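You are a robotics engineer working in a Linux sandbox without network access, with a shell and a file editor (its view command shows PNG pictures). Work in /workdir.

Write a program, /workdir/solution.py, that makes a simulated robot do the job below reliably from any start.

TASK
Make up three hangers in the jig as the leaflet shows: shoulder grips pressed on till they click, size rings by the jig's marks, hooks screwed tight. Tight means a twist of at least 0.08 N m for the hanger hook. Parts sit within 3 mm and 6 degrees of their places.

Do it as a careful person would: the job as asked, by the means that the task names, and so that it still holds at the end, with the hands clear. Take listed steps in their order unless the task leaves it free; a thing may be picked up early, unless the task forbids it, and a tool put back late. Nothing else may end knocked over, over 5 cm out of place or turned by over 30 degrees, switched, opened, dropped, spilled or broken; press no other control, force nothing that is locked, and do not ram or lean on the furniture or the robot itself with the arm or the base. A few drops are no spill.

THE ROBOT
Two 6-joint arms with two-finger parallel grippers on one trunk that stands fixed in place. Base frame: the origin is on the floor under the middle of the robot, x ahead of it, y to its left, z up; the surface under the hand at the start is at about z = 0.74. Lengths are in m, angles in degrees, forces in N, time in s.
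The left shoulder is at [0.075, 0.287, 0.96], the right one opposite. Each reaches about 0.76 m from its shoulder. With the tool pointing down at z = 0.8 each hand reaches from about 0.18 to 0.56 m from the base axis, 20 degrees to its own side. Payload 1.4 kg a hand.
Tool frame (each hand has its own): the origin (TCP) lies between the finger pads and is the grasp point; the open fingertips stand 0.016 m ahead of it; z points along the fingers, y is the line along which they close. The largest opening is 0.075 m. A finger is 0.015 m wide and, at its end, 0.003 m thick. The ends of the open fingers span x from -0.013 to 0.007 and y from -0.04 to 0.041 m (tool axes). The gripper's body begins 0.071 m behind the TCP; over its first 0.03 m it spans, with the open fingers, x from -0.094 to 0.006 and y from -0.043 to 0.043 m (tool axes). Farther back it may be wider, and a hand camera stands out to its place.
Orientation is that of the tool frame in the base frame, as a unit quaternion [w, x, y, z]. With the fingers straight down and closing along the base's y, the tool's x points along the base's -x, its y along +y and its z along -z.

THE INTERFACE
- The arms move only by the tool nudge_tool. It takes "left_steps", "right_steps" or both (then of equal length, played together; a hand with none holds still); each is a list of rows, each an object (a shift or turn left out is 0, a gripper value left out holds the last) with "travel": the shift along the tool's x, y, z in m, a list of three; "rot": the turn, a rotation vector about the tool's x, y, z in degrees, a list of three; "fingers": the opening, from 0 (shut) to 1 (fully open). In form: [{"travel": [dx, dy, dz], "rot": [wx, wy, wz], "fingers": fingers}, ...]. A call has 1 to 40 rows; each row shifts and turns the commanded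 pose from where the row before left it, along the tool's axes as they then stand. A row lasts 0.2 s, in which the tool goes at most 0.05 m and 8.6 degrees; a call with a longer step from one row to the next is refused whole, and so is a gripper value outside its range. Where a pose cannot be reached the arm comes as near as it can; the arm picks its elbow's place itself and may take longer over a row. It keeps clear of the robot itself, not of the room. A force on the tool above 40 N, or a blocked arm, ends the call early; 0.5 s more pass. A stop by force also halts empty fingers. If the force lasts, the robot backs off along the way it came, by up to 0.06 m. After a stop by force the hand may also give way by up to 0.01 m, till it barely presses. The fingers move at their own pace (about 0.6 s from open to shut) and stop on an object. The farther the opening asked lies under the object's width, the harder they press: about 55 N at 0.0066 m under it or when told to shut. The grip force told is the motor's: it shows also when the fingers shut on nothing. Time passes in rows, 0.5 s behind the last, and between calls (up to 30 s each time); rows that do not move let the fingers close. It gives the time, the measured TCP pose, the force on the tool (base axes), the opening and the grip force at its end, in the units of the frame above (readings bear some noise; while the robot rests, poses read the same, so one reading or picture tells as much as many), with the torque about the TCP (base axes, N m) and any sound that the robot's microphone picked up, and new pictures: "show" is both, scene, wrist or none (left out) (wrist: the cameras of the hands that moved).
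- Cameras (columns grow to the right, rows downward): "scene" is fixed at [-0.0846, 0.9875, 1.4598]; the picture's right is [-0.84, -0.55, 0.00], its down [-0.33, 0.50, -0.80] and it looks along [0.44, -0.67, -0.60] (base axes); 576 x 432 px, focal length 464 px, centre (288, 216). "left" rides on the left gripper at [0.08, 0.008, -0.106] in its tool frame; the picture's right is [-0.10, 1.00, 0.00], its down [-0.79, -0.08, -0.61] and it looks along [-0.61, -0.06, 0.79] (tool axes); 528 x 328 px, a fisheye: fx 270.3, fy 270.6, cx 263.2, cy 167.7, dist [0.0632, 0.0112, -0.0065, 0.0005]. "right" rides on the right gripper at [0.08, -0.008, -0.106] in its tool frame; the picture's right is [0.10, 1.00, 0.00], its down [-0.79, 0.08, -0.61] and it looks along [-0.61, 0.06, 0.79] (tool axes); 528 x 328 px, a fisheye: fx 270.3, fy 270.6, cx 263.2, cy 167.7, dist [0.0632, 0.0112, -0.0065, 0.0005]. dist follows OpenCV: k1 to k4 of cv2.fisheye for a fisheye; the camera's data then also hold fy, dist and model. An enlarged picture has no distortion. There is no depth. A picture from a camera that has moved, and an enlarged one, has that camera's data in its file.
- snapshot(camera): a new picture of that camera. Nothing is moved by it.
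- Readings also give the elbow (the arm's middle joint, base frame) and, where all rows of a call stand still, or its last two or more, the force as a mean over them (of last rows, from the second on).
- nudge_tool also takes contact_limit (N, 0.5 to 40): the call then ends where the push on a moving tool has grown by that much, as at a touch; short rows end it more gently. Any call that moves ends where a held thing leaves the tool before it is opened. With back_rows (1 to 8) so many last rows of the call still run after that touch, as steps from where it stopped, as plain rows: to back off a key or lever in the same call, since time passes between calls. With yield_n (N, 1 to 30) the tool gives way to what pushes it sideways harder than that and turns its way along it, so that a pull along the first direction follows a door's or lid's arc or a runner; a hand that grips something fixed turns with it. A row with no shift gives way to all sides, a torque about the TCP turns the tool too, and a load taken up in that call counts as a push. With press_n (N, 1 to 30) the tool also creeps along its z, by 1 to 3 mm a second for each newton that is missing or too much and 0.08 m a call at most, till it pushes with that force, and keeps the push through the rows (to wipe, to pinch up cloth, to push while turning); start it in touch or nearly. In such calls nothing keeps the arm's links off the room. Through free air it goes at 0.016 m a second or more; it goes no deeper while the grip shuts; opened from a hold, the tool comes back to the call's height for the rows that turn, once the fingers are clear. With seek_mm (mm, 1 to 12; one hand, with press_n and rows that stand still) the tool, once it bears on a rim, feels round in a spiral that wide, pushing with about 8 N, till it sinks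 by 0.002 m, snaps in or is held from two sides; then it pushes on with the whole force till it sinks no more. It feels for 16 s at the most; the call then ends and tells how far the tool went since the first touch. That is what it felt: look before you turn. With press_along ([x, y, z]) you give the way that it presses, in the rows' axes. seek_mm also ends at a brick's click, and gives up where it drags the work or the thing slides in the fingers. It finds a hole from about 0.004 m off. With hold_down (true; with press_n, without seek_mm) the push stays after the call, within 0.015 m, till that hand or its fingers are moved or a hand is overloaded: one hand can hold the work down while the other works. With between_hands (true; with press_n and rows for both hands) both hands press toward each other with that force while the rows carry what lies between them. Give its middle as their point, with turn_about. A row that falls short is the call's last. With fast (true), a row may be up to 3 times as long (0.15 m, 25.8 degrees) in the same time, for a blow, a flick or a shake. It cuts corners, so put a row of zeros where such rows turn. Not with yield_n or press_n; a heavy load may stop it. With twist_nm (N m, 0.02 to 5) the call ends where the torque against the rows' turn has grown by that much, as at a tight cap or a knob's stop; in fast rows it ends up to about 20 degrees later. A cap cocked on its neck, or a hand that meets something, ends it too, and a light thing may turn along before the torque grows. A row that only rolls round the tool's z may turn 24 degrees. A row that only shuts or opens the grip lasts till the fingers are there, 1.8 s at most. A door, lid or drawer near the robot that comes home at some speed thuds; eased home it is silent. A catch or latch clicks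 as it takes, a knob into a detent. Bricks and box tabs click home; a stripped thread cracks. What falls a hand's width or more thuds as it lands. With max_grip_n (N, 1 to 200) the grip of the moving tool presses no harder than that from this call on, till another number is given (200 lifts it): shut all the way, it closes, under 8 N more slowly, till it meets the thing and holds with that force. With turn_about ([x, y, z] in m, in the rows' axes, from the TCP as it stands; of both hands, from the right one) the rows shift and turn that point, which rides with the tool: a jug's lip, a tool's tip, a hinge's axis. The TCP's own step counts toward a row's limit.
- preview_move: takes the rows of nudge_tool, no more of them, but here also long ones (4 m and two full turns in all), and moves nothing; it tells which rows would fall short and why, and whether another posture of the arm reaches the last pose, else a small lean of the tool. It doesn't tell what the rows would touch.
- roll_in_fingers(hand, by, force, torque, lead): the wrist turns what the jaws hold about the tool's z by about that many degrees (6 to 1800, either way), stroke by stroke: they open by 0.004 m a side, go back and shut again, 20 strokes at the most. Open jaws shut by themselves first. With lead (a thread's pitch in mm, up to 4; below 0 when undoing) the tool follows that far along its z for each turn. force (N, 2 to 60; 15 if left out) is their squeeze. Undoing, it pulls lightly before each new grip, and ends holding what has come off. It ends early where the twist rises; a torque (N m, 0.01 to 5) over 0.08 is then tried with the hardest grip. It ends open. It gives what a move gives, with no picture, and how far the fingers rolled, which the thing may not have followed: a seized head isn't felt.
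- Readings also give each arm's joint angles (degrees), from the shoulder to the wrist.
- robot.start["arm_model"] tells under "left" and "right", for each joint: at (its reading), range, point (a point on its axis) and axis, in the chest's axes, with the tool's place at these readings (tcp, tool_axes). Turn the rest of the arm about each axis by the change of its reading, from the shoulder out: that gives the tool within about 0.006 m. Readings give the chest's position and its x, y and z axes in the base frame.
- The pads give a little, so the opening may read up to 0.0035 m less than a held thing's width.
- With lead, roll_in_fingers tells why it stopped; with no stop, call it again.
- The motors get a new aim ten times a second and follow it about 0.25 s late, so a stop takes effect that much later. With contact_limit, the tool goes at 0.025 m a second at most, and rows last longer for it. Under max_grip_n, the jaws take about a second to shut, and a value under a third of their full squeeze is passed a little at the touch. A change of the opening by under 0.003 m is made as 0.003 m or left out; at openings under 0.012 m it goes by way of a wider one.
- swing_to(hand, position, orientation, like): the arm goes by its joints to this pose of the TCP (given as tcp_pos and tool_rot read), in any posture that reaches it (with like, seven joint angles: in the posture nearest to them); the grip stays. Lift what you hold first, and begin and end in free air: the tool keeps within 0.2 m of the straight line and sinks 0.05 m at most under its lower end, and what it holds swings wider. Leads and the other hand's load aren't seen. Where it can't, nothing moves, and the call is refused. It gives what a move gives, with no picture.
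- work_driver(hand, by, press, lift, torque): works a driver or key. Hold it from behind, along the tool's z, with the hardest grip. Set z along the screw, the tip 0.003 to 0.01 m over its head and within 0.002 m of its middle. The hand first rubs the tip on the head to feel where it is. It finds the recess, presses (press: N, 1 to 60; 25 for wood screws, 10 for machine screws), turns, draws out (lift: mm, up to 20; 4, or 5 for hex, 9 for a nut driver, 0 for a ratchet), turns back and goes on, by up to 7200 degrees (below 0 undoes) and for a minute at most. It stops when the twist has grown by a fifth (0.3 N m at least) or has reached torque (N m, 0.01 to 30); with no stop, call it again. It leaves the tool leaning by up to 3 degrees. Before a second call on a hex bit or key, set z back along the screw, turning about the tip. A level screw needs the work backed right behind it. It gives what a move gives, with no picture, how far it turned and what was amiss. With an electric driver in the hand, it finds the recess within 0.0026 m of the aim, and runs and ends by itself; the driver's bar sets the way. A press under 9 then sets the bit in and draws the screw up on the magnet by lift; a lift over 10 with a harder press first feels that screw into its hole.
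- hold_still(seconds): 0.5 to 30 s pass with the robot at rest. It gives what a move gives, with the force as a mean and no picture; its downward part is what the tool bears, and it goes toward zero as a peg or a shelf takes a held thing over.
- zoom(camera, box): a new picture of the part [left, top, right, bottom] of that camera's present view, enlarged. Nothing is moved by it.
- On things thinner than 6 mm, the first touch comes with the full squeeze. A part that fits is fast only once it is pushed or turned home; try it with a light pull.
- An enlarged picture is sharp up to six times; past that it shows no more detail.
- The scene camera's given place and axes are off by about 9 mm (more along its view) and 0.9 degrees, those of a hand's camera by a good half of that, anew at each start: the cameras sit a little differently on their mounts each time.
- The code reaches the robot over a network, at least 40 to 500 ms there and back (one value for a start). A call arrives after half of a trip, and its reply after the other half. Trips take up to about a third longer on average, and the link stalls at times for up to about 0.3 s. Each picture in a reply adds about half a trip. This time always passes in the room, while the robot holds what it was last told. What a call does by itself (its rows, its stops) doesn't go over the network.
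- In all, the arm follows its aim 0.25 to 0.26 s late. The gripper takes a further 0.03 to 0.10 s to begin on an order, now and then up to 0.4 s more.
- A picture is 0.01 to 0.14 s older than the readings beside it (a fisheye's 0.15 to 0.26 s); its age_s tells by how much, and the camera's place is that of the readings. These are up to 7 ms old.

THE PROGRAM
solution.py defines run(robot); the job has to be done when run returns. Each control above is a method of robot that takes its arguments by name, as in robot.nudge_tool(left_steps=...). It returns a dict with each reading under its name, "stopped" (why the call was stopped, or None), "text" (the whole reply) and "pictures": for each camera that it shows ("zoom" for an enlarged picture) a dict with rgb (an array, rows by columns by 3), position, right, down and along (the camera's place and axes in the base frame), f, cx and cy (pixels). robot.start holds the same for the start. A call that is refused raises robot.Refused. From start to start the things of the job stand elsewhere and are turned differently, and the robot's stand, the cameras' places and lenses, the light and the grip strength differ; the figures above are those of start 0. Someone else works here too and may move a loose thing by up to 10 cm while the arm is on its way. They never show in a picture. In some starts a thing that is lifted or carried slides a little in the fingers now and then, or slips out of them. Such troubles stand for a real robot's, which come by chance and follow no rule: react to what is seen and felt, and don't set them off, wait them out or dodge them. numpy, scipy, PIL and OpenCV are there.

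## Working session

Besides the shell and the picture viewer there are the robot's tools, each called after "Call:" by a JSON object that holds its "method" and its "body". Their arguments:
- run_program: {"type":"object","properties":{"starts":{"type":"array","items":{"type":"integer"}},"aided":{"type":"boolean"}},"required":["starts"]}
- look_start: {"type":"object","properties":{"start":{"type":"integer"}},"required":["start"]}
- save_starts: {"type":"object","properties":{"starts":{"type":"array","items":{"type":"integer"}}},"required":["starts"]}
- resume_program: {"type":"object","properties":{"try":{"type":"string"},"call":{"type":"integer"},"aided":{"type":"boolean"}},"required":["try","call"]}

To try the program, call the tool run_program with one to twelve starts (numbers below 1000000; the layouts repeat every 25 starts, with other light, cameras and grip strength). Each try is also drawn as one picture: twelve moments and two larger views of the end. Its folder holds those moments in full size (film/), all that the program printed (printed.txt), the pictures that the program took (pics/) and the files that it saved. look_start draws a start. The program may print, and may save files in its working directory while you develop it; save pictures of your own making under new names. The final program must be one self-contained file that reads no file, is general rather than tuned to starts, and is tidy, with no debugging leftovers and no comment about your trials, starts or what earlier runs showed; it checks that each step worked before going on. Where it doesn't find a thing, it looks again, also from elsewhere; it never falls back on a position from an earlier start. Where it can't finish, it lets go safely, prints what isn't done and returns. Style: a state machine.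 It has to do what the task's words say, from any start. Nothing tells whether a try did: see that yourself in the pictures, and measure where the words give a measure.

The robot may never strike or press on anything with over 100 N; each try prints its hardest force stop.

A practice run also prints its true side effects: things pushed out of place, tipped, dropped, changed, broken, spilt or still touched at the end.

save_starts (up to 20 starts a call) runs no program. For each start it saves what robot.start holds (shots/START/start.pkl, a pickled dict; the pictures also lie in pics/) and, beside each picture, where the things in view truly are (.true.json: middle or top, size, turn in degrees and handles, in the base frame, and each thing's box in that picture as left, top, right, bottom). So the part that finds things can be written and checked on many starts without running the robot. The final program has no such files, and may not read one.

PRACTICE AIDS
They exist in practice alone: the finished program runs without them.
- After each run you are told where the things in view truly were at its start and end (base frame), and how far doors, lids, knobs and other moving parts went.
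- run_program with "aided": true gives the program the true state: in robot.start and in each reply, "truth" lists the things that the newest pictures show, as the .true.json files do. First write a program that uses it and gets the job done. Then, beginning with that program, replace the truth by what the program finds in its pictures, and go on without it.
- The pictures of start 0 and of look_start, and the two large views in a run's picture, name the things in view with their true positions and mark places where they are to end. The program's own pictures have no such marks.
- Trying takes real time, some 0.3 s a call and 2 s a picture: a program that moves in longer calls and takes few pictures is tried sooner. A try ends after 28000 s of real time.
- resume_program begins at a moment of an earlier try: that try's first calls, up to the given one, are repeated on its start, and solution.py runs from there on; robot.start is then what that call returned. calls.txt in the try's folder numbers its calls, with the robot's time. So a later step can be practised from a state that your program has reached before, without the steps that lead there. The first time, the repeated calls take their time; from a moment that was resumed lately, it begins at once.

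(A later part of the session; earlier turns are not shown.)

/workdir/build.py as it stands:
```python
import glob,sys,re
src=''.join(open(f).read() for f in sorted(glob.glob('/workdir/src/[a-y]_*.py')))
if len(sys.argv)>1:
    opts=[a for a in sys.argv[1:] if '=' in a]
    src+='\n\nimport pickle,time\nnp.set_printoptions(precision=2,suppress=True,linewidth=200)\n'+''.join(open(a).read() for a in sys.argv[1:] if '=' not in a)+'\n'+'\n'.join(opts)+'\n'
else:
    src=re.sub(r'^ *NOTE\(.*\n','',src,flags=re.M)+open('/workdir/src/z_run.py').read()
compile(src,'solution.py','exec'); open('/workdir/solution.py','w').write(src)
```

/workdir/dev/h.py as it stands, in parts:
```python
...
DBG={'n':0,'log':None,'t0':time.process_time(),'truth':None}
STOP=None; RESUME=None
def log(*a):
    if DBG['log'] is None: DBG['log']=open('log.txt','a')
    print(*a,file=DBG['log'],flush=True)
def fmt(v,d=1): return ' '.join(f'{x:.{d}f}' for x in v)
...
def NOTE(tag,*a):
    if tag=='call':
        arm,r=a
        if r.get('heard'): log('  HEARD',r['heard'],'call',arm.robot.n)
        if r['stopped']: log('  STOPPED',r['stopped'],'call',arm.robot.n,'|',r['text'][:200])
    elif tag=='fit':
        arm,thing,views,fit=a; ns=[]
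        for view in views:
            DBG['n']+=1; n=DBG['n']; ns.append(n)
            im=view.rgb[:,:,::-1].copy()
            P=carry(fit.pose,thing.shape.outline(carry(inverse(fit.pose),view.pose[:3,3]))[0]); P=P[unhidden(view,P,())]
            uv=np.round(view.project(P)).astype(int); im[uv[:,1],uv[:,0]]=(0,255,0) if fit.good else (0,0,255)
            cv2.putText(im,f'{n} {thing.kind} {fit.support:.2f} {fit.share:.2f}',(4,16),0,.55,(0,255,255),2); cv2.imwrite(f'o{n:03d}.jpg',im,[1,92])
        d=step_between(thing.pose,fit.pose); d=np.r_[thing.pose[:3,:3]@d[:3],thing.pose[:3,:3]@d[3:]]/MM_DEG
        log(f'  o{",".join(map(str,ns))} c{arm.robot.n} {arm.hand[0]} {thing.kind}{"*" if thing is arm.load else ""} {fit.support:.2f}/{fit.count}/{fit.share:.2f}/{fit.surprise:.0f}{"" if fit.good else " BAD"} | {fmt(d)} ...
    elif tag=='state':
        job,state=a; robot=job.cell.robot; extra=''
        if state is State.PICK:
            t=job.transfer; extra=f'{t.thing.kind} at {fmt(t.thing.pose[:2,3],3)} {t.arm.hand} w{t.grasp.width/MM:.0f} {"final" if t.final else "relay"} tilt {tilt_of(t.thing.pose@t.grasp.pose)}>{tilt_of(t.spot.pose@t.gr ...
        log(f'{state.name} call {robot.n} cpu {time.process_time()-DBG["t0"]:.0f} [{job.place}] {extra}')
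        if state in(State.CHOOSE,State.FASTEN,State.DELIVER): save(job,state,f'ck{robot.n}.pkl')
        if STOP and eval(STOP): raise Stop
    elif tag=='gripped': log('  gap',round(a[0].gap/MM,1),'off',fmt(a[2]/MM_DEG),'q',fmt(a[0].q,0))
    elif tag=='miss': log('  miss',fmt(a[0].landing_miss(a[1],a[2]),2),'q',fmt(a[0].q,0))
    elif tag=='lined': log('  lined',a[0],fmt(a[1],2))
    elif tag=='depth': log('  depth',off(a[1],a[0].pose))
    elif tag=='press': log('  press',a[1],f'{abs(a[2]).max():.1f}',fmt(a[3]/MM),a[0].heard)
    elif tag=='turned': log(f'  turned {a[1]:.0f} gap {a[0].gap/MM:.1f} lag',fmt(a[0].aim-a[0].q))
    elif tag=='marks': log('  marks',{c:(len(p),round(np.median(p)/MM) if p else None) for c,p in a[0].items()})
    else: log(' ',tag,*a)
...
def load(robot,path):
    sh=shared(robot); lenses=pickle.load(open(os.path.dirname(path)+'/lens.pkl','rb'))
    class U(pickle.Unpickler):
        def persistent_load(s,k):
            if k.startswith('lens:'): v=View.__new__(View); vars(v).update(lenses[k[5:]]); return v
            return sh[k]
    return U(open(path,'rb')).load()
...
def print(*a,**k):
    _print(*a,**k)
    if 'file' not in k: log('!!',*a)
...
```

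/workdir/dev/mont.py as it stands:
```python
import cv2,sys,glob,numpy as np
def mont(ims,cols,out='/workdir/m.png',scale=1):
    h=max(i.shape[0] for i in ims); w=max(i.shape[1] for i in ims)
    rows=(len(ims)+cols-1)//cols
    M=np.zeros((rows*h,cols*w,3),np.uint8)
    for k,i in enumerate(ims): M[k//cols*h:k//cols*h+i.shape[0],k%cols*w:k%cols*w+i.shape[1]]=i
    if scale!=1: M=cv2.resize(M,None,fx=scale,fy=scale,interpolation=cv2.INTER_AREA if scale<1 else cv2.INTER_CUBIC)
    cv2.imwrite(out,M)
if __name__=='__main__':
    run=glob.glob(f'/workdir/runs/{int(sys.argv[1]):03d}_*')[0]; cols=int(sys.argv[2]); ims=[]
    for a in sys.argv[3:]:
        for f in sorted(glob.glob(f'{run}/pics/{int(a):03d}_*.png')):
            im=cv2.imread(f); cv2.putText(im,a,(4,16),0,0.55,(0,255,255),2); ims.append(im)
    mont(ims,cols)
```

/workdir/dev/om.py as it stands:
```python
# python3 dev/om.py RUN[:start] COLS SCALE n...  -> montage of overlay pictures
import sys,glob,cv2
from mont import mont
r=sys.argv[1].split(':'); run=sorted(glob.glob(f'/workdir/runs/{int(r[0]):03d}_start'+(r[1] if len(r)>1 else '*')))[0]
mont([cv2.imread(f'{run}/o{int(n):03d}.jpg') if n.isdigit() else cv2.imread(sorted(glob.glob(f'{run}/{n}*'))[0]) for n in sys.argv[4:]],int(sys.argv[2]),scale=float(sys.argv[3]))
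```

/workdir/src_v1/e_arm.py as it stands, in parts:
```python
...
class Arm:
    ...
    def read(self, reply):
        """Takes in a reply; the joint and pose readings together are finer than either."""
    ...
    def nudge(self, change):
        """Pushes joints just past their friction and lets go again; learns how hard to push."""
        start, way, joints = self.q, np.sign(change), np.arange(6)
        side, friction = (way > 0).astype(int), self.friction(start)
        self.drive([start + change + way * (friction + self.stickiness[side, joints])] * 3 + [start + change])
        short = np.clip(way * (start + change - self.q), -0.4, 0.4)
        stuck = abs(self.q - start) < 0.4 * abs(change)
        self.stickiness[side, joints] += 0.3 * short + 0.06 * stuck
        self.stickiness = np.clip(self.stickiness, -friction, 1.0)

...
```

```bash
cd /workdir && sed -n 590,622p runs/025_start0/log.txt | cut -c1-150; echo ......; sed -n 775,875p runs/025_start0/log.txt | cut -c1-150
```

```text
  o424 c1036 l grip* 0.92/129/0.60/1 | -1.2 -0.1 0.4 -0.0 2.7 -0.0
DELIVER call 1036 cpu 219 [the right grip of the near hanger] 
  o425 c1039 l jig 0.00/0/0.00/0 BAD | 0.0 0.0 0.0 0.0 0.0 0.0
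  o426 c1040 l grip* 0.92/129/0.60/0 | 0.0 0.0 -0.2 -0.2 0.1 -0.1
  crept 0.3017507663014487
  o427 c1045 l jig 0.00/0/0.00/0 BAD | 0.0 0.0 0.0 0.0 0.0 0.0
  o428 c1046 l grip* 0.89/129/0.52/0 | 0.1 0.0 -0.1 -0.1 -0.1 0.0
  lined 13 2.66 3.05 -0.00 0.29 -0.46 0.18
  o429 c1066 l grip 0.90/237/0.93/1 | -0.4 -1.0 0.7 -0.3 -0.1 -0.1
CHOOSE call 1066 cpu 221 [the right grip of the near hanger] 
PICK call 1066 cpu 221 [the right grip of the near hanger] grip at 0.377 0.599 left w20 final tilt 4>4
  crept 0.37151013299953206
  o430 c1072 l grip 0.86/254/0.98/1 | 1.3 -0.7 0.5 -0.2 -0.0 -0.1
  o431 c1075 l grip 0.87/256/0.93/0 | 0.1 -0.4 0.0 -0.2 -0.2 -0.6
  o432 c1078 l grip 0.84/237/0.96/0 | 0.1 0.2 -0.2 -0.0 -0.1 0.1
  gap 19.9 off 6.1 1.4 3.9 -0.2 0.6 0.4 q -46 54 76 43 90 12
  o433 c1093 l grip* 0.91/114/0.51/1 | -0.3 -0.6 0.6 -1.8 1.2 0.3
DELIVER call 1093 cpu 222 [the right grip of the near hanger] 
  o434 c1096 l jig 0.83/449/0.83/6 | 0.9 -0.9 -1.4 0.0 -0.0 0.0
  o435 c1097 l grip* 0.87/115/0.37/0 BAD | -0.4 -0.0 0.4 0.1 0.4 -0.1
  o436 c1097 l grip* 0.88/115/0.38/0 BAD | -0.4 -0.1 0.4 0.1 0.4 -0.2
!! DELIVER: the grip does not sit well in the fingers
RECOVER call 1097 cpu 223 [the right grip of the near hanger] 
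CHOOSE call 1101 cpu 223 [the right grip of the near hanger] 
DELIVER call 1101 cpu 223 [the right grip of the near hanger] 
  o437 c1104 l jig 0.00/0/0.00/0 BAD | 0.0 0.0 0.0 0.0 0.0 0.0
  o438 c1105 l grip* 0.91/112/0.71/0 | -0.0 -0.0 -0.1 -0.4 0.0 0.0
  o439 c1108 l jig 0.00/0/0.00/0 BAD | 0.0 0.0 0.0 0.0 0.0 0.0
  o440 c1109 l grip* 0.92/113/0.71/0 | 0.0 0.1 -0.1 -0.0 -0.0 -0.1
  lined 2 1.83 1.92 -0.00 0.02 -0.09 0.36
  crept 0.35371661131556986
  o441 c1119 l grip 0.83/236/0.96/0 | 0.5 0.5 0.1 0.1 0.2 0.1
CHOOSE call 1119 cpu 225 [the right grip of the near hanger] 
......
  lined 13 1.70 -0.68 -0.00 0.02 2.79 -5.70
  o550 c1467 l bar 0.83/245/0.65/1 | -0.1 -0.6 -0.1 -0.1 -0.2 0.1
  o551 c1468 r bar 0.90/257/0.61/3 | -0.3 0.7 0.5 -0.0 -0.0 -0.1
  o552,553 c1468 l ring* 0.85/246/0.65/0 | -0.0 -0.0 -0.1 -0.0 0.1 -0.2
  miss 1.57 -0.50 -0.00 0.03 2.60 -5.48 q 12 -6 132 21 79 -21
  o554 c1471 l bar 0.89/218/0.70/2 | -0.5 -0.3 0.1 0.0 1.3 0.1
  o555 c1472 r bar 0.88/256/0.67/6 | -0.4 0.6 0.8 0.0 1.4 -0.1
  o556,557 c1472 l ring* 0.80/247/0.74/0 | 0.1 0.0 0.1 -0.1 -0.3 -0.3
  depth -3.7 2.1 24.7 -1.9 -4.6 5.5
  o558 c1475 l bar 0.89/218/0.78/1 | -0.7 -0.4 0.1 0.0 1.1 0.1
  o559 c1476 r bar 0.88/255/0.68/6 | -0.5 0.7 0.8 -0.0 1.1 -0.1
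  o560,561 c1476 l ring* 0.81/245/0.70/0 | -0.1 0.1 0.1 0.1 -0.1 -0.2
  depth -3.1 1.8 24.6 -2.2 -4.9 5.2
  o562 c1479 l bar 0.85/239/0.63/0 | -0.0 -0.3 0.1 -0.0 0.2 0.1
  o563 c1480 r bar 0.89/260/0.63/7 | -0.1 0.9 0.9 -0.0 0.2 -0.1
  o564,565 c1480 l ring* 0.84/247/0.65/0 | -0.0 -0.1 -0.1 -0.0 0.2 -0.4
  miss 8.74 -2.30 -0.00 0.45 4.47 -4.91 q 12 -9 135 20 79 -21
  lined 13 3.48 -1.02 -0.00 -0.50 1.45 -5.14
  o566 c1495 l bar 0.86/242/0.68/1 | -0.0 -0.5 0.5 -0.1 0.1 0.1
  o567 c1496 r bar 0.89/261/0.63/10 | -0.2 1.1 1.2 0.0 0.3 -0.0
  o568,569 c1496 l ring* 0.70/244/0.64/0 | -0.5 0.3 0.3 0.2 0.4 0.2
  miss 3.76 -1.48 -0.00 -0.79 0.98 -5.40 q 12 -5 130 24 80 -20
  lined 13 2.21 -0.41 -0.00 -0.32 1.52 -6.00
  o570 c1511 l bar 0.86/244/0.67/1 | -0.0 -0.5 0.4 -0.1 0.2 0.1
  o571 c1512 r bar 0.87/268/0.63/15 | 0.0 1.2 1.5 0.1 0.3 0.0
  o572,573 c1512 l ring* 0.80/244/0.65/0 | 0.5 -0.3 -0.2 -0.2 -0.5 -0.3
  miss 1.70 -0.01 -0.00 -0.07 2.03 -5.68 q 12 -5 131 23 80 -20
  lined 13 3.49 -1.23 -0.00 -0.52 2.78 -4.48
  o574 c1527 l bar 0.86/245/0.69/0 | -0.1 -0.4 -0.0 -0.0 0.2 0.1
  crept 0.2535131552967575
  o575 c1530 r bar 0.89/258/0.63/1 | -0.4 0.3 0.3 -0.1 0.4 -0.1
  o576,577 c1530 l ring* 0.81/250/0.70/0 | -0.2 0.1 0.1 -0.0 0.1 -0.3
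  miss 3.87 -1.39 -0.00 -0.51 2.62 -4.12 q 12 -6 131 22 80 -21
  o578 c1533 l bar 0.87/214/0.80/1 | -0.0 -0.7 0.1 -0.0 0.2 0.1
  o579 c1534 r bar 0.87/253/0.65/2 | -0.3 0.5 0.3 -0.1 0.1 -0.1
  o580,581 c1534 l ring* 0.79/247/0.66/0 | 0.3 -0.1 -0.2 0.3 -0.1 -0.1
  depth -4.2 2.8 24.8 -0.6 -3.3 4.1
  o582 c1537 l bar 0.88/215/0.76/1 | -0.5 -0.6 0.0 -0.0 0.8 0.2
  o583 c1538 r bar 0.89/255/0.65/2 | -0.3 0.3 0.5 -0.1 0.9 -0.1
  o584,585 c1538 l ring* 0.81/248/0.66/0 | 0.1 -0.1 -0.0 -0.2 -0.0 -0.4
  depth -4.1 2.5 24.7 -1.4 -4.4 3.9
  o586 c1541 l bar 0.87/235/0.66/0 | 0.0 -0.3 0.2 -0.0 -0.2 0.1
  o587 c1542 r bar 0.86/259/0.60/2 | 0.0 0.6 0.5 -0.1 -0.1 -0.2
  o588,589 c1542 l ring* 0.83/249/0.63/0 | -0.0 -0.0 -0.0 0.1 0.2 -0.1
  miss 9.73 -2.37 -0.00 -0.11 3.56 -3.96 q 12 -8 134 20 80 -21
  lined 13 4.15 -0.81 -0.00 -0.30 1.75 -6.07
  o590 c1557 l bar 0.88/238/0.70/1 | 0.2 -0.5 0.2 -0.1 -0.3 0.1
  o591 c1558 r bar 0.86/259/0.61/3 | 0.0 0.7 0.7 -0.1 -0.0 -0.1
  o592,593 c1558 l ring* 0.83/246/0.62/0 | 0.1 -0.1 -0.1 -0.0 -0.1 -0.2
  miss 4.09 -0.92 -0.00 -0.29 1.82 -5.80 q 13 -6 132 22 81 -19
  lined 13 3.20 -1.12 -0.00 -0.02 2.63 -7.20
  o594 c1573 l bar 0.90/236/0.67/0 | 0.1 -0.2 0.0 -0.1 -0.3 0.1
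  o595 c1574 r bar 0.86/260/0.61/3 | 0.2 0.7 0.9 -0.0 -0.1 -0.1
  o596,597 c1574 l ring* 0.82/246/0.60/0 | -0.1 0.1 0.1 0.2 0.1 -0.4
  miss 3.38 -0.92 -0.00 -0.23 2.48 -6.85 q 13 -7 132 21 81 -17
  lined 13 3.88 -0.83 -0.00 -0.29 2.38 -6.77
  o598 c1589 l bar 0.91/235/0.67/1 | -0.1 -0.4 0.0 -0.1 -0.2 0.2
  o599 c1590 r bar 0.88/263/0.61/4 | 0.3 0.9 1.0 -0.0 -0.1 -0.1
  o600,601 c1590 l ring* 0.83/242/0.61/0 | 0.0 -0.0 0.0 -0.1 -0.1 -0.2
  miss 3.72 -1.00 -0.00 -0.22 2.51 -6.53 q 13 -6 132 21 81 -17
  o602 c1593 l bar 0.90/209/0.75/2 | -0.4 -0.4 0.1 -0.0 1.3 0.1
  o603 c1594 r bar 0.87/262/0.69/7 | 0.2 0.7 1.2 0.0 1.2 -0.1
  o604,605 c1594 l ring* 0.77/248/0.63/0 | 0.1 -0.1 -0.0 -0.2 -0.2 -0.2
  depth -4.4 2.5 24.7 -1.5 -4.2 6.5
  o606 c1597 l bar 0.91/208/0.75/2 | -0.6 -0.7 0.2 -0.0 1.4 0.2
  o607 c1598 r bar 0.86/259/0.68/7 | 0.0 0.7 1.2 0.0 1.4 -0.1
  o608,609 c1598 l ring* 0.82/248/0.63/0 | -0.1 0.1 0.1 0.1 -0.1 -0.3
  depth -4.1 2.4 24.7 -1.9 -4.8 6.2
!! DELIVER: the ring does not go on
RECOVER call 1600 cpu 313 [the ring of the near hanger] 
CHOOSE call 1607 cpu 313 [the ring of the near hanger] 
DELIVER call 1607 cpu 313 [the ring of the near hanger] 
  crept 0.24078892641609678
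  o610 c1614 l jig 0.86/700/0.88/1 | -0.4 -0.3 0.5 -0.0 0.0 -0.0
  o611 c1615 l ring* 0.92/154/0.80/0 | -0.3 0.4 0.1 0.4 0.4 -0.0
  o612 c1618 l jig 0.85/700/0.91/0 | 0.1 0.1 0.1 -0.0 -0.0 0.0
  o613 c1619 l ring* 0.93/153/0.74/0 | 0.1 -0.2 -0.1 0.0 -0.1 -0.0
  o614 c1622 r jig 0.88/700/0.47/0 | -0.3 0.0 -0.2 -0.0 0.0 0.1
  o615 c1623 l bar 0.91/309/0.76/2 | 0.8 -0.4 0.1 -0.1 -0.3 0.1
  o616 c1624 r bar 0.90/208/0.44/1 | -0.3 -0.3 -0.2 -0.0 -0.1 -0.0
  o617,618 c1624 l ring* 0.87/272/0.67/0 | -0.0 0.2 0.1 -0.2 -0.2 -0.6
  miss 10.55 -2.14 -0.00 -0.49 -1.81 0.60 q 9 -0 125 34 69 -45
  lined 13 3.01 -0.64 -0.00 0.89 1.32 -3.25
  o619 c1639 l bar 0.91/293/0.78/0 | 0.5 -0.2 -0.1 -0.0 -0.5 0.1
  o620 c1640 r bar 0.93/199/0.34/5 BAD | -0.8 -0.7 -0.5 -0.0 -0.1 -0.1
  o621 c1640 l ring* 0.90/153/0.73/0 | -0.3 0.2 0.1 0.2 0.4 -0.0
  miss 2.81 -0.82 -0.00 0.72 0.67 -3.17 q 9 -2 128 28 69 -41
  lined 13 2.53 -0.13 -0.00 1.51 2.76 -2.94
  o622 c1655 l bar 0.92/289/0.77/1 | 0.4 -0.3 0.2 -0.0 -0.6 0.1
  o623 c1656 r bar 0.90/197/0.42/6 | -1.0 -0.7 -0.6 -0.0 -0.1 -0.1
  o624,625 c1656 l ring* 0.85/265/0.67/0 | 0.3 -0.3 -0.0 -0.3 -0.4 -0.6
  miss 1.87 0.11 -0.00 1.82 3.07 -2.27 q 9 -3 130 25 69 -41
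  lined 13 3.26 -0.80 -0.00 1.71 1.46 -3.30
  o626 c1671 l bar 0.92/292/0.78/1 | 0.7 -0.5 0.2 -0.1 -0.4 -0.1
  o627 c1672 r bar 0.92/198/0.41/6 | -1.0 -0.6 -0.5 -0.0 -0.1 -0.1
  o628,629 c1672 l ring* 0.85/269/0.59/0 | 0.1 -0.5 -0.4 0.1 0.4 0.2
  miss 3.50 -0.34 -0.00 1.50 1.27 -3.79 q 8 -3 129 27 69 -40
  o630 c1675 l bar 0.93/264/0.88/0 | 0.1 -0.4 -0.0 -0.0 0.0 -0.0
  o631 c1676 r bar 0.89/197/0.48/5 | -1.0 -0.6 -0.4 -0.0 -0.1 -0.1
  o632,633 c1676 l ring* 0.84/269/0.70/0 | -0.2 0.4 0.3 -0.1 -0.2 -0.2
  depth -5.6 1.0 24.9 -1.8 -2.5 3.5
```

```bash
cd /workdir && grep -n '^PICK\|^DELIVER' runs/025_start0/log.txt | sed -n '38,62p' | cut -c1-140; ls runs/025_start0/ck1[2-4]* ; grep -c 'lined 13' runs/025_start*/log.txt; grep -c 'lined' runs/025_start*/log.txt; grep -A4 'lined 13' runs/025_start7/log.txt | grep miss | awk '{print $9,$10,$11,$12,$13,$14}' | uniq | awk '{k=int($1/5)" "int($3/8); if(!(k in s)){s[k]=1; print}}'; echo ok-postures; grep -h -A4 'lined [0-6] ' runs/025_start[07]/log.txt | grep miss | awk '{print $9,$10,$11,$12,$13,$14}' | awk '{k=int($1/8)" "int($3/10); if(!(k in s)){s[k]=1; print}}'
```

```text
712:DELIVER call 1312 cpu 256 [the ring of the middle hanger] 
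748:PICK call 1384 cpu 271 [the ring of the near hanger] ring at 0.292 -0.213 left w20 final tilt 27>27
754:DELIVER call 1405 cpu 273 [the ring of the near hanger] 
846:DELIVER call 1607 cpu 313 [the ring of the near hanger] 
941:PICK call 1807 cpu 352 [the hook of the far hanger] hook at 0.473 -0.227 right w48 final tilt 61>61
948:DELIVER call 1829 cpu 354 [the hook of the far hanger] 
1092:PICK call 2108 cpu 382 [the hook of the middle hanger] hook at 0.403 -0.223 right w48 final tilt 41>41
1098:DELIVER call 2129 cpu 384 [the hook of the middle hanger] 
1242:PICK call 2400 cpu 410 [the hook of the near hanger] hook at 0.544 -0.232 right w48 final tilt 41>41
1248:DELIVER call 2421 cpu 412 [the hook of the near hanger] 
runs/025_start0/ck121.pkl
runs/025_start0/ck1214.pkl
runs/025_start0/ck1286.pkl
runs/025_start0/ck1312.pkl
runs/025_start0/ck1384.pkl
runs/025_start0/ck1405.pkl
runs/025_start0/log.txt:31
runs/025_start1/log.txt:0
runs/025_start7/log.txt:65
runs/025_start0/log.txt:64
runs/025_start1/log.txt:0
runs/025_start7/log.txt:99
-19 -15 163 -25 74 -14
-35 51 66 61 90 52
-34 51 66 61 91 53
-12 8 113 44 81 -40
-12 10 111 46 82 -32
-7 29 76 52 95 3
-7 28 80 49 92 -5
-9 -0 122 16 94 2
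-23 -14 136 16 60 -31
-28 -17 147 -2 51 -25
-29 -19 153 -13 50 -22
-31 -19 157 -22 47 -18
-38 -11 152 -17 29 -29
-37 -10 150 -14 28 -33
ok-postures
14 15 140 -41 101 5
17 -2 144 -17 103 10
24 -16 163 -24 108 13
-5 45 78 54 85 -97
25 50 68 45 68 -65
-23 39 92 49 77 64
36 46 75 51 86 -54
52 53 60 3 110 58
-12 16 137 -36 79 -9
-16 -0 153 -37 76 -10
-20 -19 161 -20 74 -14
-22 54 61 53 115 62
16 50 68 59 88 -77
-36 51 69 59 89 53
-37 35 94 46 98 50
24 25 110 44 92 -69
-8 36 75 51 87 -16
-9 29 86 56 89 -16
-12 -0 122 18 83 -10
```

```bash
cd /workdir && python3 - <<'E'
import re
p='src/e_arm.py'; s=open(p).read()
s=s.replace("""        short = np.clip(way""","""        NOTE('nudge', self, start, change)
        short = np.clip(way""")
open(p,'w').write(s)
p='dev/h.py'; s=open(p).read()
s=s.replace("""        if r['stopped']: log(""","""        if VERBOSE and 'short' in r['text']: log('  TEXT',r['text'][:260].replace('\\n',' '))
        if r['stopped']: log(""")
s=s.replace("STOP=None; RESUME=None","STOP=None; RESUME=None; VERBOSE=False")
s=s.replace("""    elif tag=='gripped'""","""    elif tag=='nudge':
        if VERBOSE: log('   want',fmt(a[2],2),'| got',fmt(a[0].q-a[1],2),'| stick',fmt(a[0].stickiness.ravel(),1))
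    elif tag=='gripped'""")
open(p,'w').write(s)
E
python3 build.py dev/h.py "VERBOSE=True" "STOP='robot.n>1410'" "RESUME='/workdir/runs/025_start0/ck1405.pkl'"
grep -h 'lined 13' runs/025_start[07]/log.txt | awk '{printf "%.1f ", sqrt($3*$3+$4*$4)}'; echo; tail -32 runs/025_start1/log.txt | cut -c1-140
```

```text
3.6 3.9 0.4 1.9 4.0 0.7 2.8 1.8 1.8 1.5 0.9 1.9 2.1 2.5 1.8 3.6 2.2 3.7 4.2 3.4 4.0 3.1 2.5 3.4 3.8 2.9 3.1 0.7 2.9 1.7 0.2 4.8 1.8 1.5 3.3 1.6 0.7 2.7 2.4 2.5 2.6 3.2 1.1 3.8 3.6 4.9 4.2 3.9 5.2 4.4 1.5 3.9 3.5 4.5 4.5 4.2 3.9 3.5 5.5 3.3 2.2 0.8 2.4 1.7 1.4 1.8 1.3 1.6 2.0 1.2 0.5 2.1 1.6 2.8 3.7 4.0 4.7 5.4 5.3 4.1 3.4 5.6 3.1 6.3 4.4 4.1 2.4 4.5 3.1 2.0 4.5 1.6 1.7 1.4 2.6 3.1 
  o204 c366 l bar* 0.97/176/0.35/0 BAD | 0.3 0.4 -0.4 0.0 0.2 -0.0
  o205 c366 l bar* 0.96/179/0.37/0 BAD | 0.5 0.5 -0.5 -0.0 0.2 -0.0
!! DELIVER: the bar does not sit well in the fingers
RECOVER call 366 cpu 100 [the bar of the far hanger] 
CHOOSE call 370 cpu 100 [the bar of the far hanger] 
DELIVER call 370 cpu 100 [the bar of the far hanger] 
  o206 c373 l jig 0.00/0/0.00/0 BAD | 0.0 0.0 0.0 0.0 0.0 0.0
  o207 c374 l bar* 0.97/176/0.35/0 BAD | 0.3 0.3 -0.4 -0.1 0.1 -0.0
  o208 c374 l bar* 0.97/178/0.35/0 BAD | 0.6 0.6 -0.4 -0.2 0.1 -0.0
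!! DELIVER: the bar does not sit well in the fingers
GIVE_UP call 374 cpu 101 [the bar of the far hanger] 
  o209 c381 l jig 0.00/0/0.00/0 BAD | 0.0 0.0 0.0 0.0 0.0 0.0
  o210 c382 l bar* 0.97/177/0.39/0 BAD | 0.4 0.4 -0.5 -0.1 0.2 -0.0
  o211 c382 l bar* 0.97/179/0.39/0 BAD | 0.7 0.8 -0.7 -0.2 0.3 -0.0
!! GIVE_UP: the bar does not sit well in the fingers
FINISH call 382 cpu 102 [the bar of the far hanger] 
!! not done: the bar of the far hanger
!! not done: the bar of the middle hanger
!! not done: the bar of the near hanger
!! not done: the left grip of the far hanger
!! not done: the right grip of the far hanger
!! not done: the left grip of the middle hanger
!! not done: the right grip of the middle hanger
!! not done: the left grip of the near hanger
!! not done: the right grip of the near hanger
!! not done: the ring of the far hanger
!! not done: the ring of the middle hanger
!! not done: the ring of the near hanger
!! not done: the hook of the far hanger
!! not done: the hook of the middle hanger
!! not done: the hook of the near hanger
!! calls 384 cpu 102 done 0
```

Call:
{"method": "resume_program", "body": {"try": "025_start0", "call": 1405}}

```text
start 0: the program ran to its end; ended at 2433 s after 182 calls; force stops 0; side effects: none; picture: runs/026_start0/film.png
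truly, at the start (base frame, m): hanger bar middle [0.416, 0.489, 0.746], turned -177.0 degrees; red size ring middle [0.272, -0.26, 0.747], turned -74.0 degrees; hanger bar middle [0.413, 0.645, 0.746], turned 174.0 degrees; green size ring middle [0.3, -0.168, 0.747], turned 92.0 degrees; hanger bar middle [0.411, -0.052, 0.746], turned 3.0 degrees; yellow size ring middle [0.319, -0.21, 0.747], turned -114.0 degrees; hanger hook middle [0.57, -0.222, 0.794], turned -92.0 degrees; shoulder grip middle [0.246, 0.37, 0.748], turned -170.0 degrees; shoulder grip middle [0.263, 0.311, 0.748], turned 101.0 degrees; hanger hook middle [0.5, -0.22, 0.794], turned -92.0 degrees; shoulder grip middle [0.285, 0.253, 0.748], turned -109.0 degrees; shoulder grip middle [0.246, 0.145, 0.748], turned -146.0 degrees; hanger hook middle [0.43, -0.218, 0.794], turned -92.0 degrees; shoulder grip middle [0.312, 0.183, 0.748], turned 148.0 degrees; shoulder grip middle [0.256, 0.071, 0.748], turned -119.0 degrees; hook holder middle [0.5, -0.22, 0.751], turned -92.0 degrees
truly, at the end (base frame, m): hanger bar middle [0.515, 0.22, 0.819], turned 90.0 degrees; red size ring middle [0.516, 0.22, 0.851], turned -3.0 degrees; hanger bar middle [0.444, 0.221, 0.82], turned 90.0 degrees; green size ring middle [0.443, 0.221, 0.851], turned 93.0 degrees; hanger bar middle [0.375, 0.22, 0.82], turned 90.0 degrees; yellow size ring middle [0.376, 0.22, 0.851], turned -78.0 degrees; hanger hook middle [0.57, -0.222, 0.794], turned -92.0 degrees; shoulder grip middle [0.446, 0.377, 0.789], turned -90.0 degrees; shoulder grip middle [0.445, 0.065, 0.789], turned 90.0 degrees; hanger hook middle [0.5, -0.22, 0.794], turned -92.0 degrees; shoulder grip middle [0.515, 0.376, 0.789], turned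 89.0 degrees; shoulder grip middle [0.376, 0.376, 0.789], turned 90.0 degrees; hanger hook middle [0.43, -0.218, 0.794], turned -92.0 degrees; shoulder grip middle [0.375, 0.064, 0.789], turned -90.0 degrees; shoulder grip middle [0.515, 0.064, 0.789], turned -90.0 degrees; hook holder middle [0.5, -0.22, 0.751], turned -92.0 degrees
calls 1587 cpu 35 done 11
```

```bash
cd /workdir && sed -n 1,48p runs/026_start0/log.txt | cut -c1-170
```

```text
DELIVER call 1405 cpu 1 [the ring of the near hanger] 
  o1 c1408 l jig 0.82/700/0.94/1 | -0.3 -0.2 0.5 -0.0 0.0 -0.0
  o2 c1409 l ring* 0.88/154/0.67/0 | -0.6 0.6 0.4 0.2 0.2 0.0
  o3 c1412 l jig 0.81/700/0.96/2 | 0.3 0.1 0.4 -0.0 -0.0 0.0
  o4 c1413 l ring* 0.88/152/0.69/0 | 0.2 -0.0 0.0 0.0 -0.5 -0.0
  o5 c1416 r jig 0.86/700/0.57/2 | -1.1 -0.1 -0.1 -0.0 0.0 0.1
  o6 c1417 l bar 0.90/249/0.82/16 | 2.2 -0.6 0.7 -0.0 -0.5 0.1
  o7 c1418 r bar 0.91/258/0.63/1 | -0.2 0.2 -0.1 -0.1 0.1 -0.1
  o8,9 c1418 l ring* 0.82/246/0.69/0 | 0.2 -0.2 -0.1 -0.2 0.1 -0.3
  miss 11.46 -0.14 -0.00 -0.38 -1.40 0.32 q 11 -3 128 28 76 -27
   want 0.00 0.00 0.00 -2.80 0.80 0.61 | got 0.11 -0.19 0.95 -2.95 1.00 1.00 | stick 0.7 -0.4 1.0 -0.7 0.4 0.5 0.4 0.8 -0.1 0.9 -0.1 -0.4
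   want 0.00 -1.09 0.00 -0.90 0.00 -0.49 | got 0.09 -1.68 0.63 -0.58 0.05 -0.29 | stick 0.7 -0.4 1.0 -0.7 0.4 0.5 0.4 0.8 -0.1 0.9 -0.2 -0.5
   want 0.00 0.00 0.00 -1.19 0.51 1.47 | got 0.02 -0.35 0.69 -1.14 0.54 1.49 | stick 0.7 -0.5 1.0 -0.6 0.4 0.6 0.4 0.8 -0.1 0.9 -0.2 -0.5
   want 0.00 0.00 0.00 -0.83 0.00 0.00 | got -0.01 -0.29 0.80 -0.90 0.01 -0.00 | stick 0.7 -0.5 1.0 -0.6 0.4 0.6 0.4 0.8 -0.1 0.9 -0.2 -0.5
   want 0.00 0.00 0.00 -0.85 0.00 0.00 | got -0.04 -0.25 0.76 -0.92 -0.03 0.01 | stick 0.7 -0.5 1.0 -0.6 0.4 0.6 0.4 0.8 -0.1 0.9 -0.2 -0.5
   want 0.00 0.00 0.00 -0.96 0.47 1.86 | got -0.04 -0.28 0.78 -0.83 0.32 1.79 | stick 0.7 -0.5 1.0 -0.6 0.4 0.6 0.4 0.8 -0.1 0.9 -0.2 -0.5
   want 0.00 1.32 -3.22 2.84 0.00 -0.55 | got 0.01 1.10 -2.70 2.80 -0.01 -0.70 | stick 0.7 -0.5 1.0 -0.6 0.4 0.6 0.4 0.8 -0.1 0.9 -0.1 -0.5
   want 0.00 0.00 0.00 -0.66 0.00 0.00 | got 0.06 0.02 0.11 -0.10 0.02 -0.00 | stick 0.7 -0.5 1.0 -0.6 0.4 0.5 0.4 0.9 -0.1 0.9 -0.1 -0.5
   want 0.00 0.00 0.00 -0.68 0.00 0.00 | got -0.01 -0.34 0.80 -0.98 -0.05 0.11 | stick 0.7 -0.5 1.0 -0.4 0.4 0.5 0.4 0.9 -0.1 0.9 -0.1 -0.5
   want 0.00 0.00 0.00 -0.59 0.00 -0.26 | got 0.04 -0.08 0.53 -0.49 0.03 -0.31 | stick 0.7 -0.5 1.0 -0.5 0.4 0.5 0.4 0.9 -0.1 0.9 -0.1 -0.5
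   want 0.00 0.00 0.00 -0.71 0.00 0.00 | got -0.03 -0.53 0.73 -0.64 0.02 0.09 | stick 0.7 -0.5 1.0 -0.5 0.4 0.5 0.4 0.9 -0.1 0.9 -0.1 -0.5
   want 0.00 1.33 -2.89 2.49 0.00 0.00 | got 0.01 0.57 -2.38 3.03 -0.01 0.10 | stick 0.7 -0.5 1.0 -0.4 0.4 0.5 0.4 0.9 -0.1 0.9 -0.1 -0.5
   want 0.00 0.00 0.00 -1.23 0.00 0.00 | got 0.07 -0.32 0.64 -1.11 0.07 0.21 | stick 0.7 -0.5 1.0 -0.4 0.4 0.5 0.4 1.0 -0.1 0.8 -0.1 -0.5
   want 0.00 0.00 0.00 -0.83 0.00 -0.29 | got 0.07 -0.24 0.64 -0.62 0.01 -0.21 | stick 0.7 -0.5 1.0 -0.4 0.4 0.5 0.4 1.0 -0.1 0.8 -0.1 -0.5
  lined 13 3.74 -0.34 -0.00 0.15 2.22 -3.17
  o10 c1433 l bar 0.88/251/0.65/1 | 0.2 -0.5 -0.3 0.0 -0.5 -0.0
  o11 c1434 r bar 0.91/256/0.63/1 | -0.4 0.5 0.2 -0.0 -0.0 -0.1
  o12,13 c1434 l ring* 0.85/246/0.68/0 | -0.1 -0.0 -0.1 0.1 0.2 -0.1
  miss 2.14 -0.35 -0.00 0.06 1.91 -3.20 q 12 -6 131 22 78 -24
   want 0.00 0.00 0.00 -0.55 0.00 -0.12 | got -0.10 -0.23 0.73 -0.66 -0.10 0.00 | stick 0.7 -0.5 1.0 -0.3 0.4 0.5 0.4 1.0 -0.1 0.8 -0.1 -0.5
   want 0.00 0.00 0.00 -0.70 0.00 -0.44 | got 0.03 -0.14 0.42 -0.32 0.09 -0.50 | stick 0.7 -0.5 1.0 -0.4 0.4 0.6 0.4 1.0 -0.1 0.8 -0.1 -0.5
   want 0.00 0.00 0.00 -0.89 0.00 0.37 | got 0.02 -0.20 0.51 -0.79 0.04 0.19 | stick 0.7 -0.5 1.0 -0.3 0.4 0.6 0.4 1.0 -0.1 0.8 -0.1 -0.5
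   want 0.00 0.00 0.00 -0.70 0.00 0.36 | got 0.03 -0.33 0.44 -0.53 -0.01 0.30 | stick 0.7 -0.5 1.0 -0.2 0.4 0.6 0.4 1.0 -0.1 0.8 -0.1 -0.4
   want 0.00 1.62 -3.04 2.92 0.00 0.00 | got -0.10 1.56 -2.65 3.10 -0.10 0.20 | stick 0.7 -0.5 1.0 -0.2 0.4 0.6 0.4 1.0 -0.1 0.8 -0.1 -0.4
   want 0.00 0.00 0.00 -0.70 0.00 -0.50 | got 0.13 -0.30 0.51 -0.43 0.08 -0.49 | stick 0.7 -0.5 1.0 -0.2 0.4 0.6 0.4 1.0 -0.1 0.8 -0.1 -0.4
   want 0.00 0.00 0.00 -0.86 0.00 0.06 | got -0.02 -0.18 0.39 -0.62 -0.09 0.30 | stick 0.7 -0.5 1.0 -0.1 0.4 0.6 0.4 1.0 -0.1 0.8 -0.1 -0.4
   want 0.00 0.00 0.00 -0.66 0.00 -0.52 | got -0.04 -0.18 0.47 -0.74 0.02 -0.61 | stick 0.7 -0.5 1.0 -0.0 0.4 0.6 0.4 1.0 -0.1 0.8 -0.1 -0.5
   want 0.00 0.00 0.00 -0.46 0.00 0.09 | got 0.06 -0.22 0.63 -0.76 0.07 0.31 | stick 0.7 -0.5 1.0 -0.1 0.4 0.6 0.4 1.0 -0.1 0.8 -0.1 -0.5
   want 0.00 0.00 0.00 -0.44 0.00 0.09 | got 0.03 -0.10 0.51 -0.50 0.04 0.19 | stick 0.7 -0.5 1.0 -0.2 0.4 0.6 0.4 1.0 -0.1 0.8 -0.1 -0.5
   want 0.00 1.09 -2.94 2.94 0.00 -0.11 | got 0.05 0.94 -2.33 2.85 -0.02 0.00 | stick 0.7 -0.5 1.0 -0.2 0.4 0.6 0.4 1.0 -0.1 0.8 -0.1 -0.6
   want 0.00 0.00 0.00 -0.69 0.00 -0.51 | got -0.08 -0.27 0.60 -0.91 -0.11 -0.50 | stick 0.7 -0.5 1.0 -0.2 0.4 0.7 0.4 1.0 -0.1 0.8 -0.1 -0.6
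   want 0.00 0.00 0.00 -0.59 0.47 1.47 | got -0.02 -0.12 0.23 -0.37 0.61 1.30 | stick 0.7 -0.5 1.0 -0.2 0.4 0.7 0.4 1.0 -0.1 0.8 -0.1 -0.6
   want 0.00 0.00 0.00 -0.50 0.00 0.77 | got -0.00 -0.25 0.40 -0.37 -0.00 0.70 | stick 0.7 -0.5 1.0 -0.2 0.4 0.7 0.4 1.0 -0.1 0.8 -0.2 -0.5
  lined 13 2.19 -0.51 -0.00 0.37 2.44 -4.54
  o14 c1449 l bar 0.85/247/0.66/1 | -0.1 -0.4 -0.1 -0.0 -0.3 0.1
  o15 c1450 r bar 0.92/257/0.63/5 | -0.4 0.9 0.7 0.0 -0.1 0.0
  o16,17 c1450 l ring* 0.85/247/0.68/0 | 0.1 -0.0 0.0 0.0 -0.1 -0.1
  miss 2.04 -0.32 -0.00 0.31 2.76 -4.26 q 12 -6 132 21 78 -22
```

```bash
cd /workdir && grep -l -i 'fell short\|falls short\|fall short' runs/*/printed.txt | head -5; grep -h -i -m2 'fell short\|falls short\|fall short' runs/*/printed.txt | cut -c1-420 | head -8; python3 dev/om.py 25:1 3 0.6 187 204 209
```

```text
runs/006_start0/printed.txt
left hand would fall short: row 2 (row 2: joint 4 at its end (1 is at the shoulder); short by 0.435 m and 0.0 degrees; no clear posture reaches the last pose from here)
```

View /workdir/m.png

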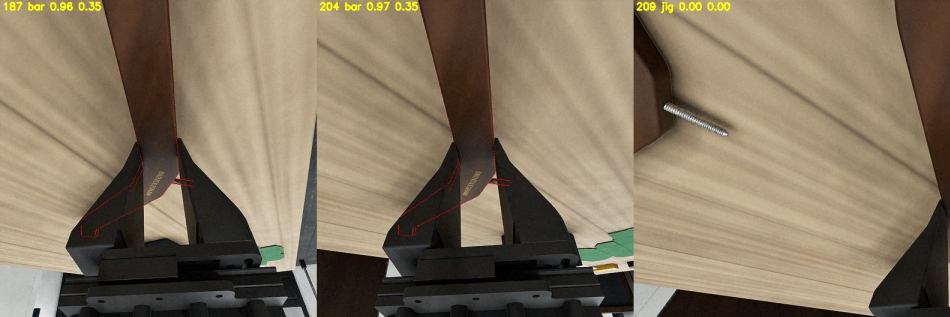

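```bash
cd /workdir && cat > dev/st.py <<'E'
import re,sys,glob,collections,numpy as np
D=collections.defaultdict(list)
for r in sys.argv[1:]:
  for f in sorted(glob.glob(f'/workdir/runs/{int(r):03d}_start*/log.txt')):
    st=''
    for l in open(f):
        if l[0].isupper(): st=l.split()[0]
        m=re.match(r'  o([\d,]+) c\d+ \w (\S+) ([\d.]+)/(\d+)/([\d.]+)/(\d+)',l)
        if m and int(m[4])>=30: D[m[2],st in('SURVEY','LOCATE')].append([float(m[3]),float(m[5]),float(m[6])])
for k,v in sorted(D.items()):
    v=np.array(v); print(k,len(v),'support',np.percentile(v[:,0],[0,2,10,50]).round(2),'share',np.percentile(v[:,1],[0,2,10,50]).round(2),'surprise',np.percentile(v[:,2],[50,90,98,100]).round())
E
python3 dev/st.py 25; grep -n 'SURVEY\|!!' runs/025_start1/log.txt | head -12; grep -n ' grip ' runs/025_start1/log.txt | cut -c1-90 | awk '{k=$5; print}' | head -70 | awk '{printf "%s %s %s | ", $2,$6,($7=="BAD"?"B":"")} NR%4==0{print ""}'; python3 -c "
import pickle
for k,c,p in pickle.load(open('runs/025_start1/things.pkl','rb')): print(k,c,p[:2,3].round(3),end='; ')"
```

```text
('bar', False) 649 support [0.69 0.77 0.83 0.91] share [0.   0.   0.36 0.76] surprise [ 2. 11. 29. 65.]
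('bar', True) 13 support [0.28 0.3  0.38 0.93] share [0.09 0.09 0.09 0.9 ] surprise [3. 6. 8. 8.]
('bar*', False) 88 support [0.84 0.85 0.88 0.94] share [0.32 0.33 0.35 0.81] surprise [0. 2. 5. 8.]
('grip', False) 105 support [0.76 0.77 0.84 0.93] share [0.67 0.76 0.92 0.98] surprise [1. 3. 4. 4.]
('grip', True) 196 support [0.03 0.04 0.11 0.28] share [0.   0.   0.   0.53] surprise [ 2.  8. 13. 18.]
('grip*', False) 127 support [0.74 0.77 0.79 0.89] share [0.37 0.52 0.7  0.91] surprise [0. 1. 1. 2.]
('holder', True) 8 support [0.29 0.31 0.41 0.82] share [0.   0.06 0.31 0.79] surprise [ 2. 32. 81. 93.]
('hook', False) 87 support [0.59 0.62 0.82 0.87] share [0.62 0.66 0.91 0.96] surprise [ 1.  1.  4. 25.]
('hook', True) 72 support [0.3  0.37 0.41 0.52] share [0.5  0.54 0.56 0.66] surprise [1. 4. 4. 5.]
('hook*', False) 96 support [0.72 0.79 0.85 0.88] share [0.92 0.93 0.94 0.97] surprise [ 0.  4.  9. 12.]
('jig', False) 286 support [0.78 0.81 0.83 0.86] share [0.   0.35 0.52 0.8 ] surprise [ 2.  7. 13. 42.]
('jig', True) 57 support [0.52 0.82 0.85 0.88] share [0.88 0.88 0.92 0.95] surprise [ 3.  8. 13. 18.]
('ring', False) 28 support [0.84 0.84 0.87 0.92] share [0.7  0.73 0.8  0.9 ] surprise [0. 1. 2. 2.]
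('ring', True) 9 support [0.89 0.89 0.9  0.94] share [0.81 0.82 0.85 0.97] surprise [0. 1. 1. 1.]
('ring*', False) 141 support [0.69 0.78 0.81 0.86] share [0.55 0.56 0.58 0.73] surprise [0. 0. 0. 1.]
7:SURVEY call 18 cpu 4 [the bar of the far hanger] 
89:!! SURVEY: not all are found: grip
92:SURVEY call 106 cpu 39 [the bar of the far hanger] 
125:!! SURVEY: not all are found: grip
128:SURVEY call 174 cpu 56 [the bar of the far hanger] 
161:!! SURVEY: not all are found: grip
164:SURVEY call 244 cpu 72 [the bar of the far hanger] 
214:!! DELIVER: the bar does not sit well in the fingers
221:!! DELIVER: the bar does not sit well in the fingers
228:!! DELIVER: the bar does not sit well in the fingers
235:!! DELIVER: the bar does not sit well in the fingers
244:!! DELIVER: the bar does not sit well in the fingers
o9 0.40/248/0.71/4 B | o10 0.29/247/0.44/1 B | o11 0.38/188/0.33/2 B | o12 0.20/229/0.53/1 B | 
o13 0.95/216/0.67/2  | o14 0.21/230/0.69/3 B | o15 0.47/250/0.53/2 B | o16 0.31/205/0.49/1 B | 
o18 0.86/241/0.67/1  | o19 0.24/229/0.49/2 B | o20 0.53/223/0.38/7 B | o21 0.22/216/0.44/0 B | 
o22 0.57/250/0.80/1  | o23 0.28/187/0.56/1 B | o24 0.31/246/0.49/1 B | o25 0.12/246/0.60/1 B | 
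o26 0.37/248/0.60/1 B | o27 0.26/242/0.42/0 B | o28 0.31/245/0.49/0 B | o29 0.23/258/0.64/1 B | 
o30 0.39/241/0.40/5 B | o31 0.27/224/0.56/1 B | o32 0.89/218/0.62/1  | o33 0.16/238/0.49/0 B | 
o34 0.89/198/0.63/2  | o35 0.17/185/0.48/5 B | o36 0.68/165/0.74/4  | o37 0.16/144/0.62/5 B | 
o43 0.36/234/0.67/2 B | o44 0.19/236/0.60/4 B | o45 0.35/223/0.44/1 B | o46 0.22/219/0.60/1 B | 
o47 0.85/253/0.98/0  | o48 0.22/245/0.49/8 B | o49 0.53/243/0.40/5 B | o50 0.17/244/0.71/2 B | 
o85 0.35/251/0.69/3 B | o86 0.31/221/0.44/1 B | o87 0.39/211/0.33/10 B | o88 0.19/223/0.62/2 B | 
o90 0.30/243/0.73/1 B | o91 0.27/242/0.44/2 B | o92 0.24/243/0.44/0 B | o93 0.22/260/0.71/3 B | 
o94 0.27/276/0.00/5 B | o95 0.20/274/0.00/1 B | o96 0.14/252/0.00/1 B | o97 0.08/293/0.00/1 B | 
o100 0.32/234/0.64/1 B | o101 0.22/237/0.51/2 B | o102 0.29/222/0.60/0 B | o103 0.26/215/0.67/2 B | 
o104 0.34/255/0.02/2 B | o105 0.25/245/0.00/11 B | o106 0.36/231/0.00/13 B | o107 0.25/238/0.00/9 B | 
o117 0.28/241/0.69/2 B | o118 0.27/246/0.49/1 B | o119 0.33/214/0.40/0 B | o120 0.19/247/0.51/2 B | 
o122 0.25/249/0.82/0 B | o123 0.24/243/0.40/0 B | o124 0.30/245/0.49/1 B | o125 0.22/253/0.67/2 B | 
o126 0.34/279/0.00/1 B | o127 0.14/263/0.00/3 B | o128 0.27/253/0.00/2 B | o129 0.19/237/0.00/8 B | 
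o132 0.34/234/0.64/0 B | o133 0.16/236/0.56/0 B | jig pale [0.594 0.077]; holder pale [ 0.592 -0.304]; bar brown [ 0.582 -0.147]; ring yellow [ 0.532 -0.422]; ring red [ 0.465 -0.387]; grip pale [0.407 0.028]; grip pale [0.378 0.251]; grip pale [0.429 0.24 ]; grip pale [0.442 0.092]; bar brown [0.33  0.405]; bar brown [0.591 0.305]; ring green [ 0.407 -0.307]; grip pale [0.375 0.091]; hook brass [ 0.522 -0.306]; hook brass [ 0.592 -0.304]; hook brass [ 0.662 -0.302]; grip pale [ 0.401 -0.024]; 
```

```bash
cd /workdir && python3 dev/om.py 25:1 4 0.5 9 10 22 85 90 100 117 122
```

```text
(no output)
```

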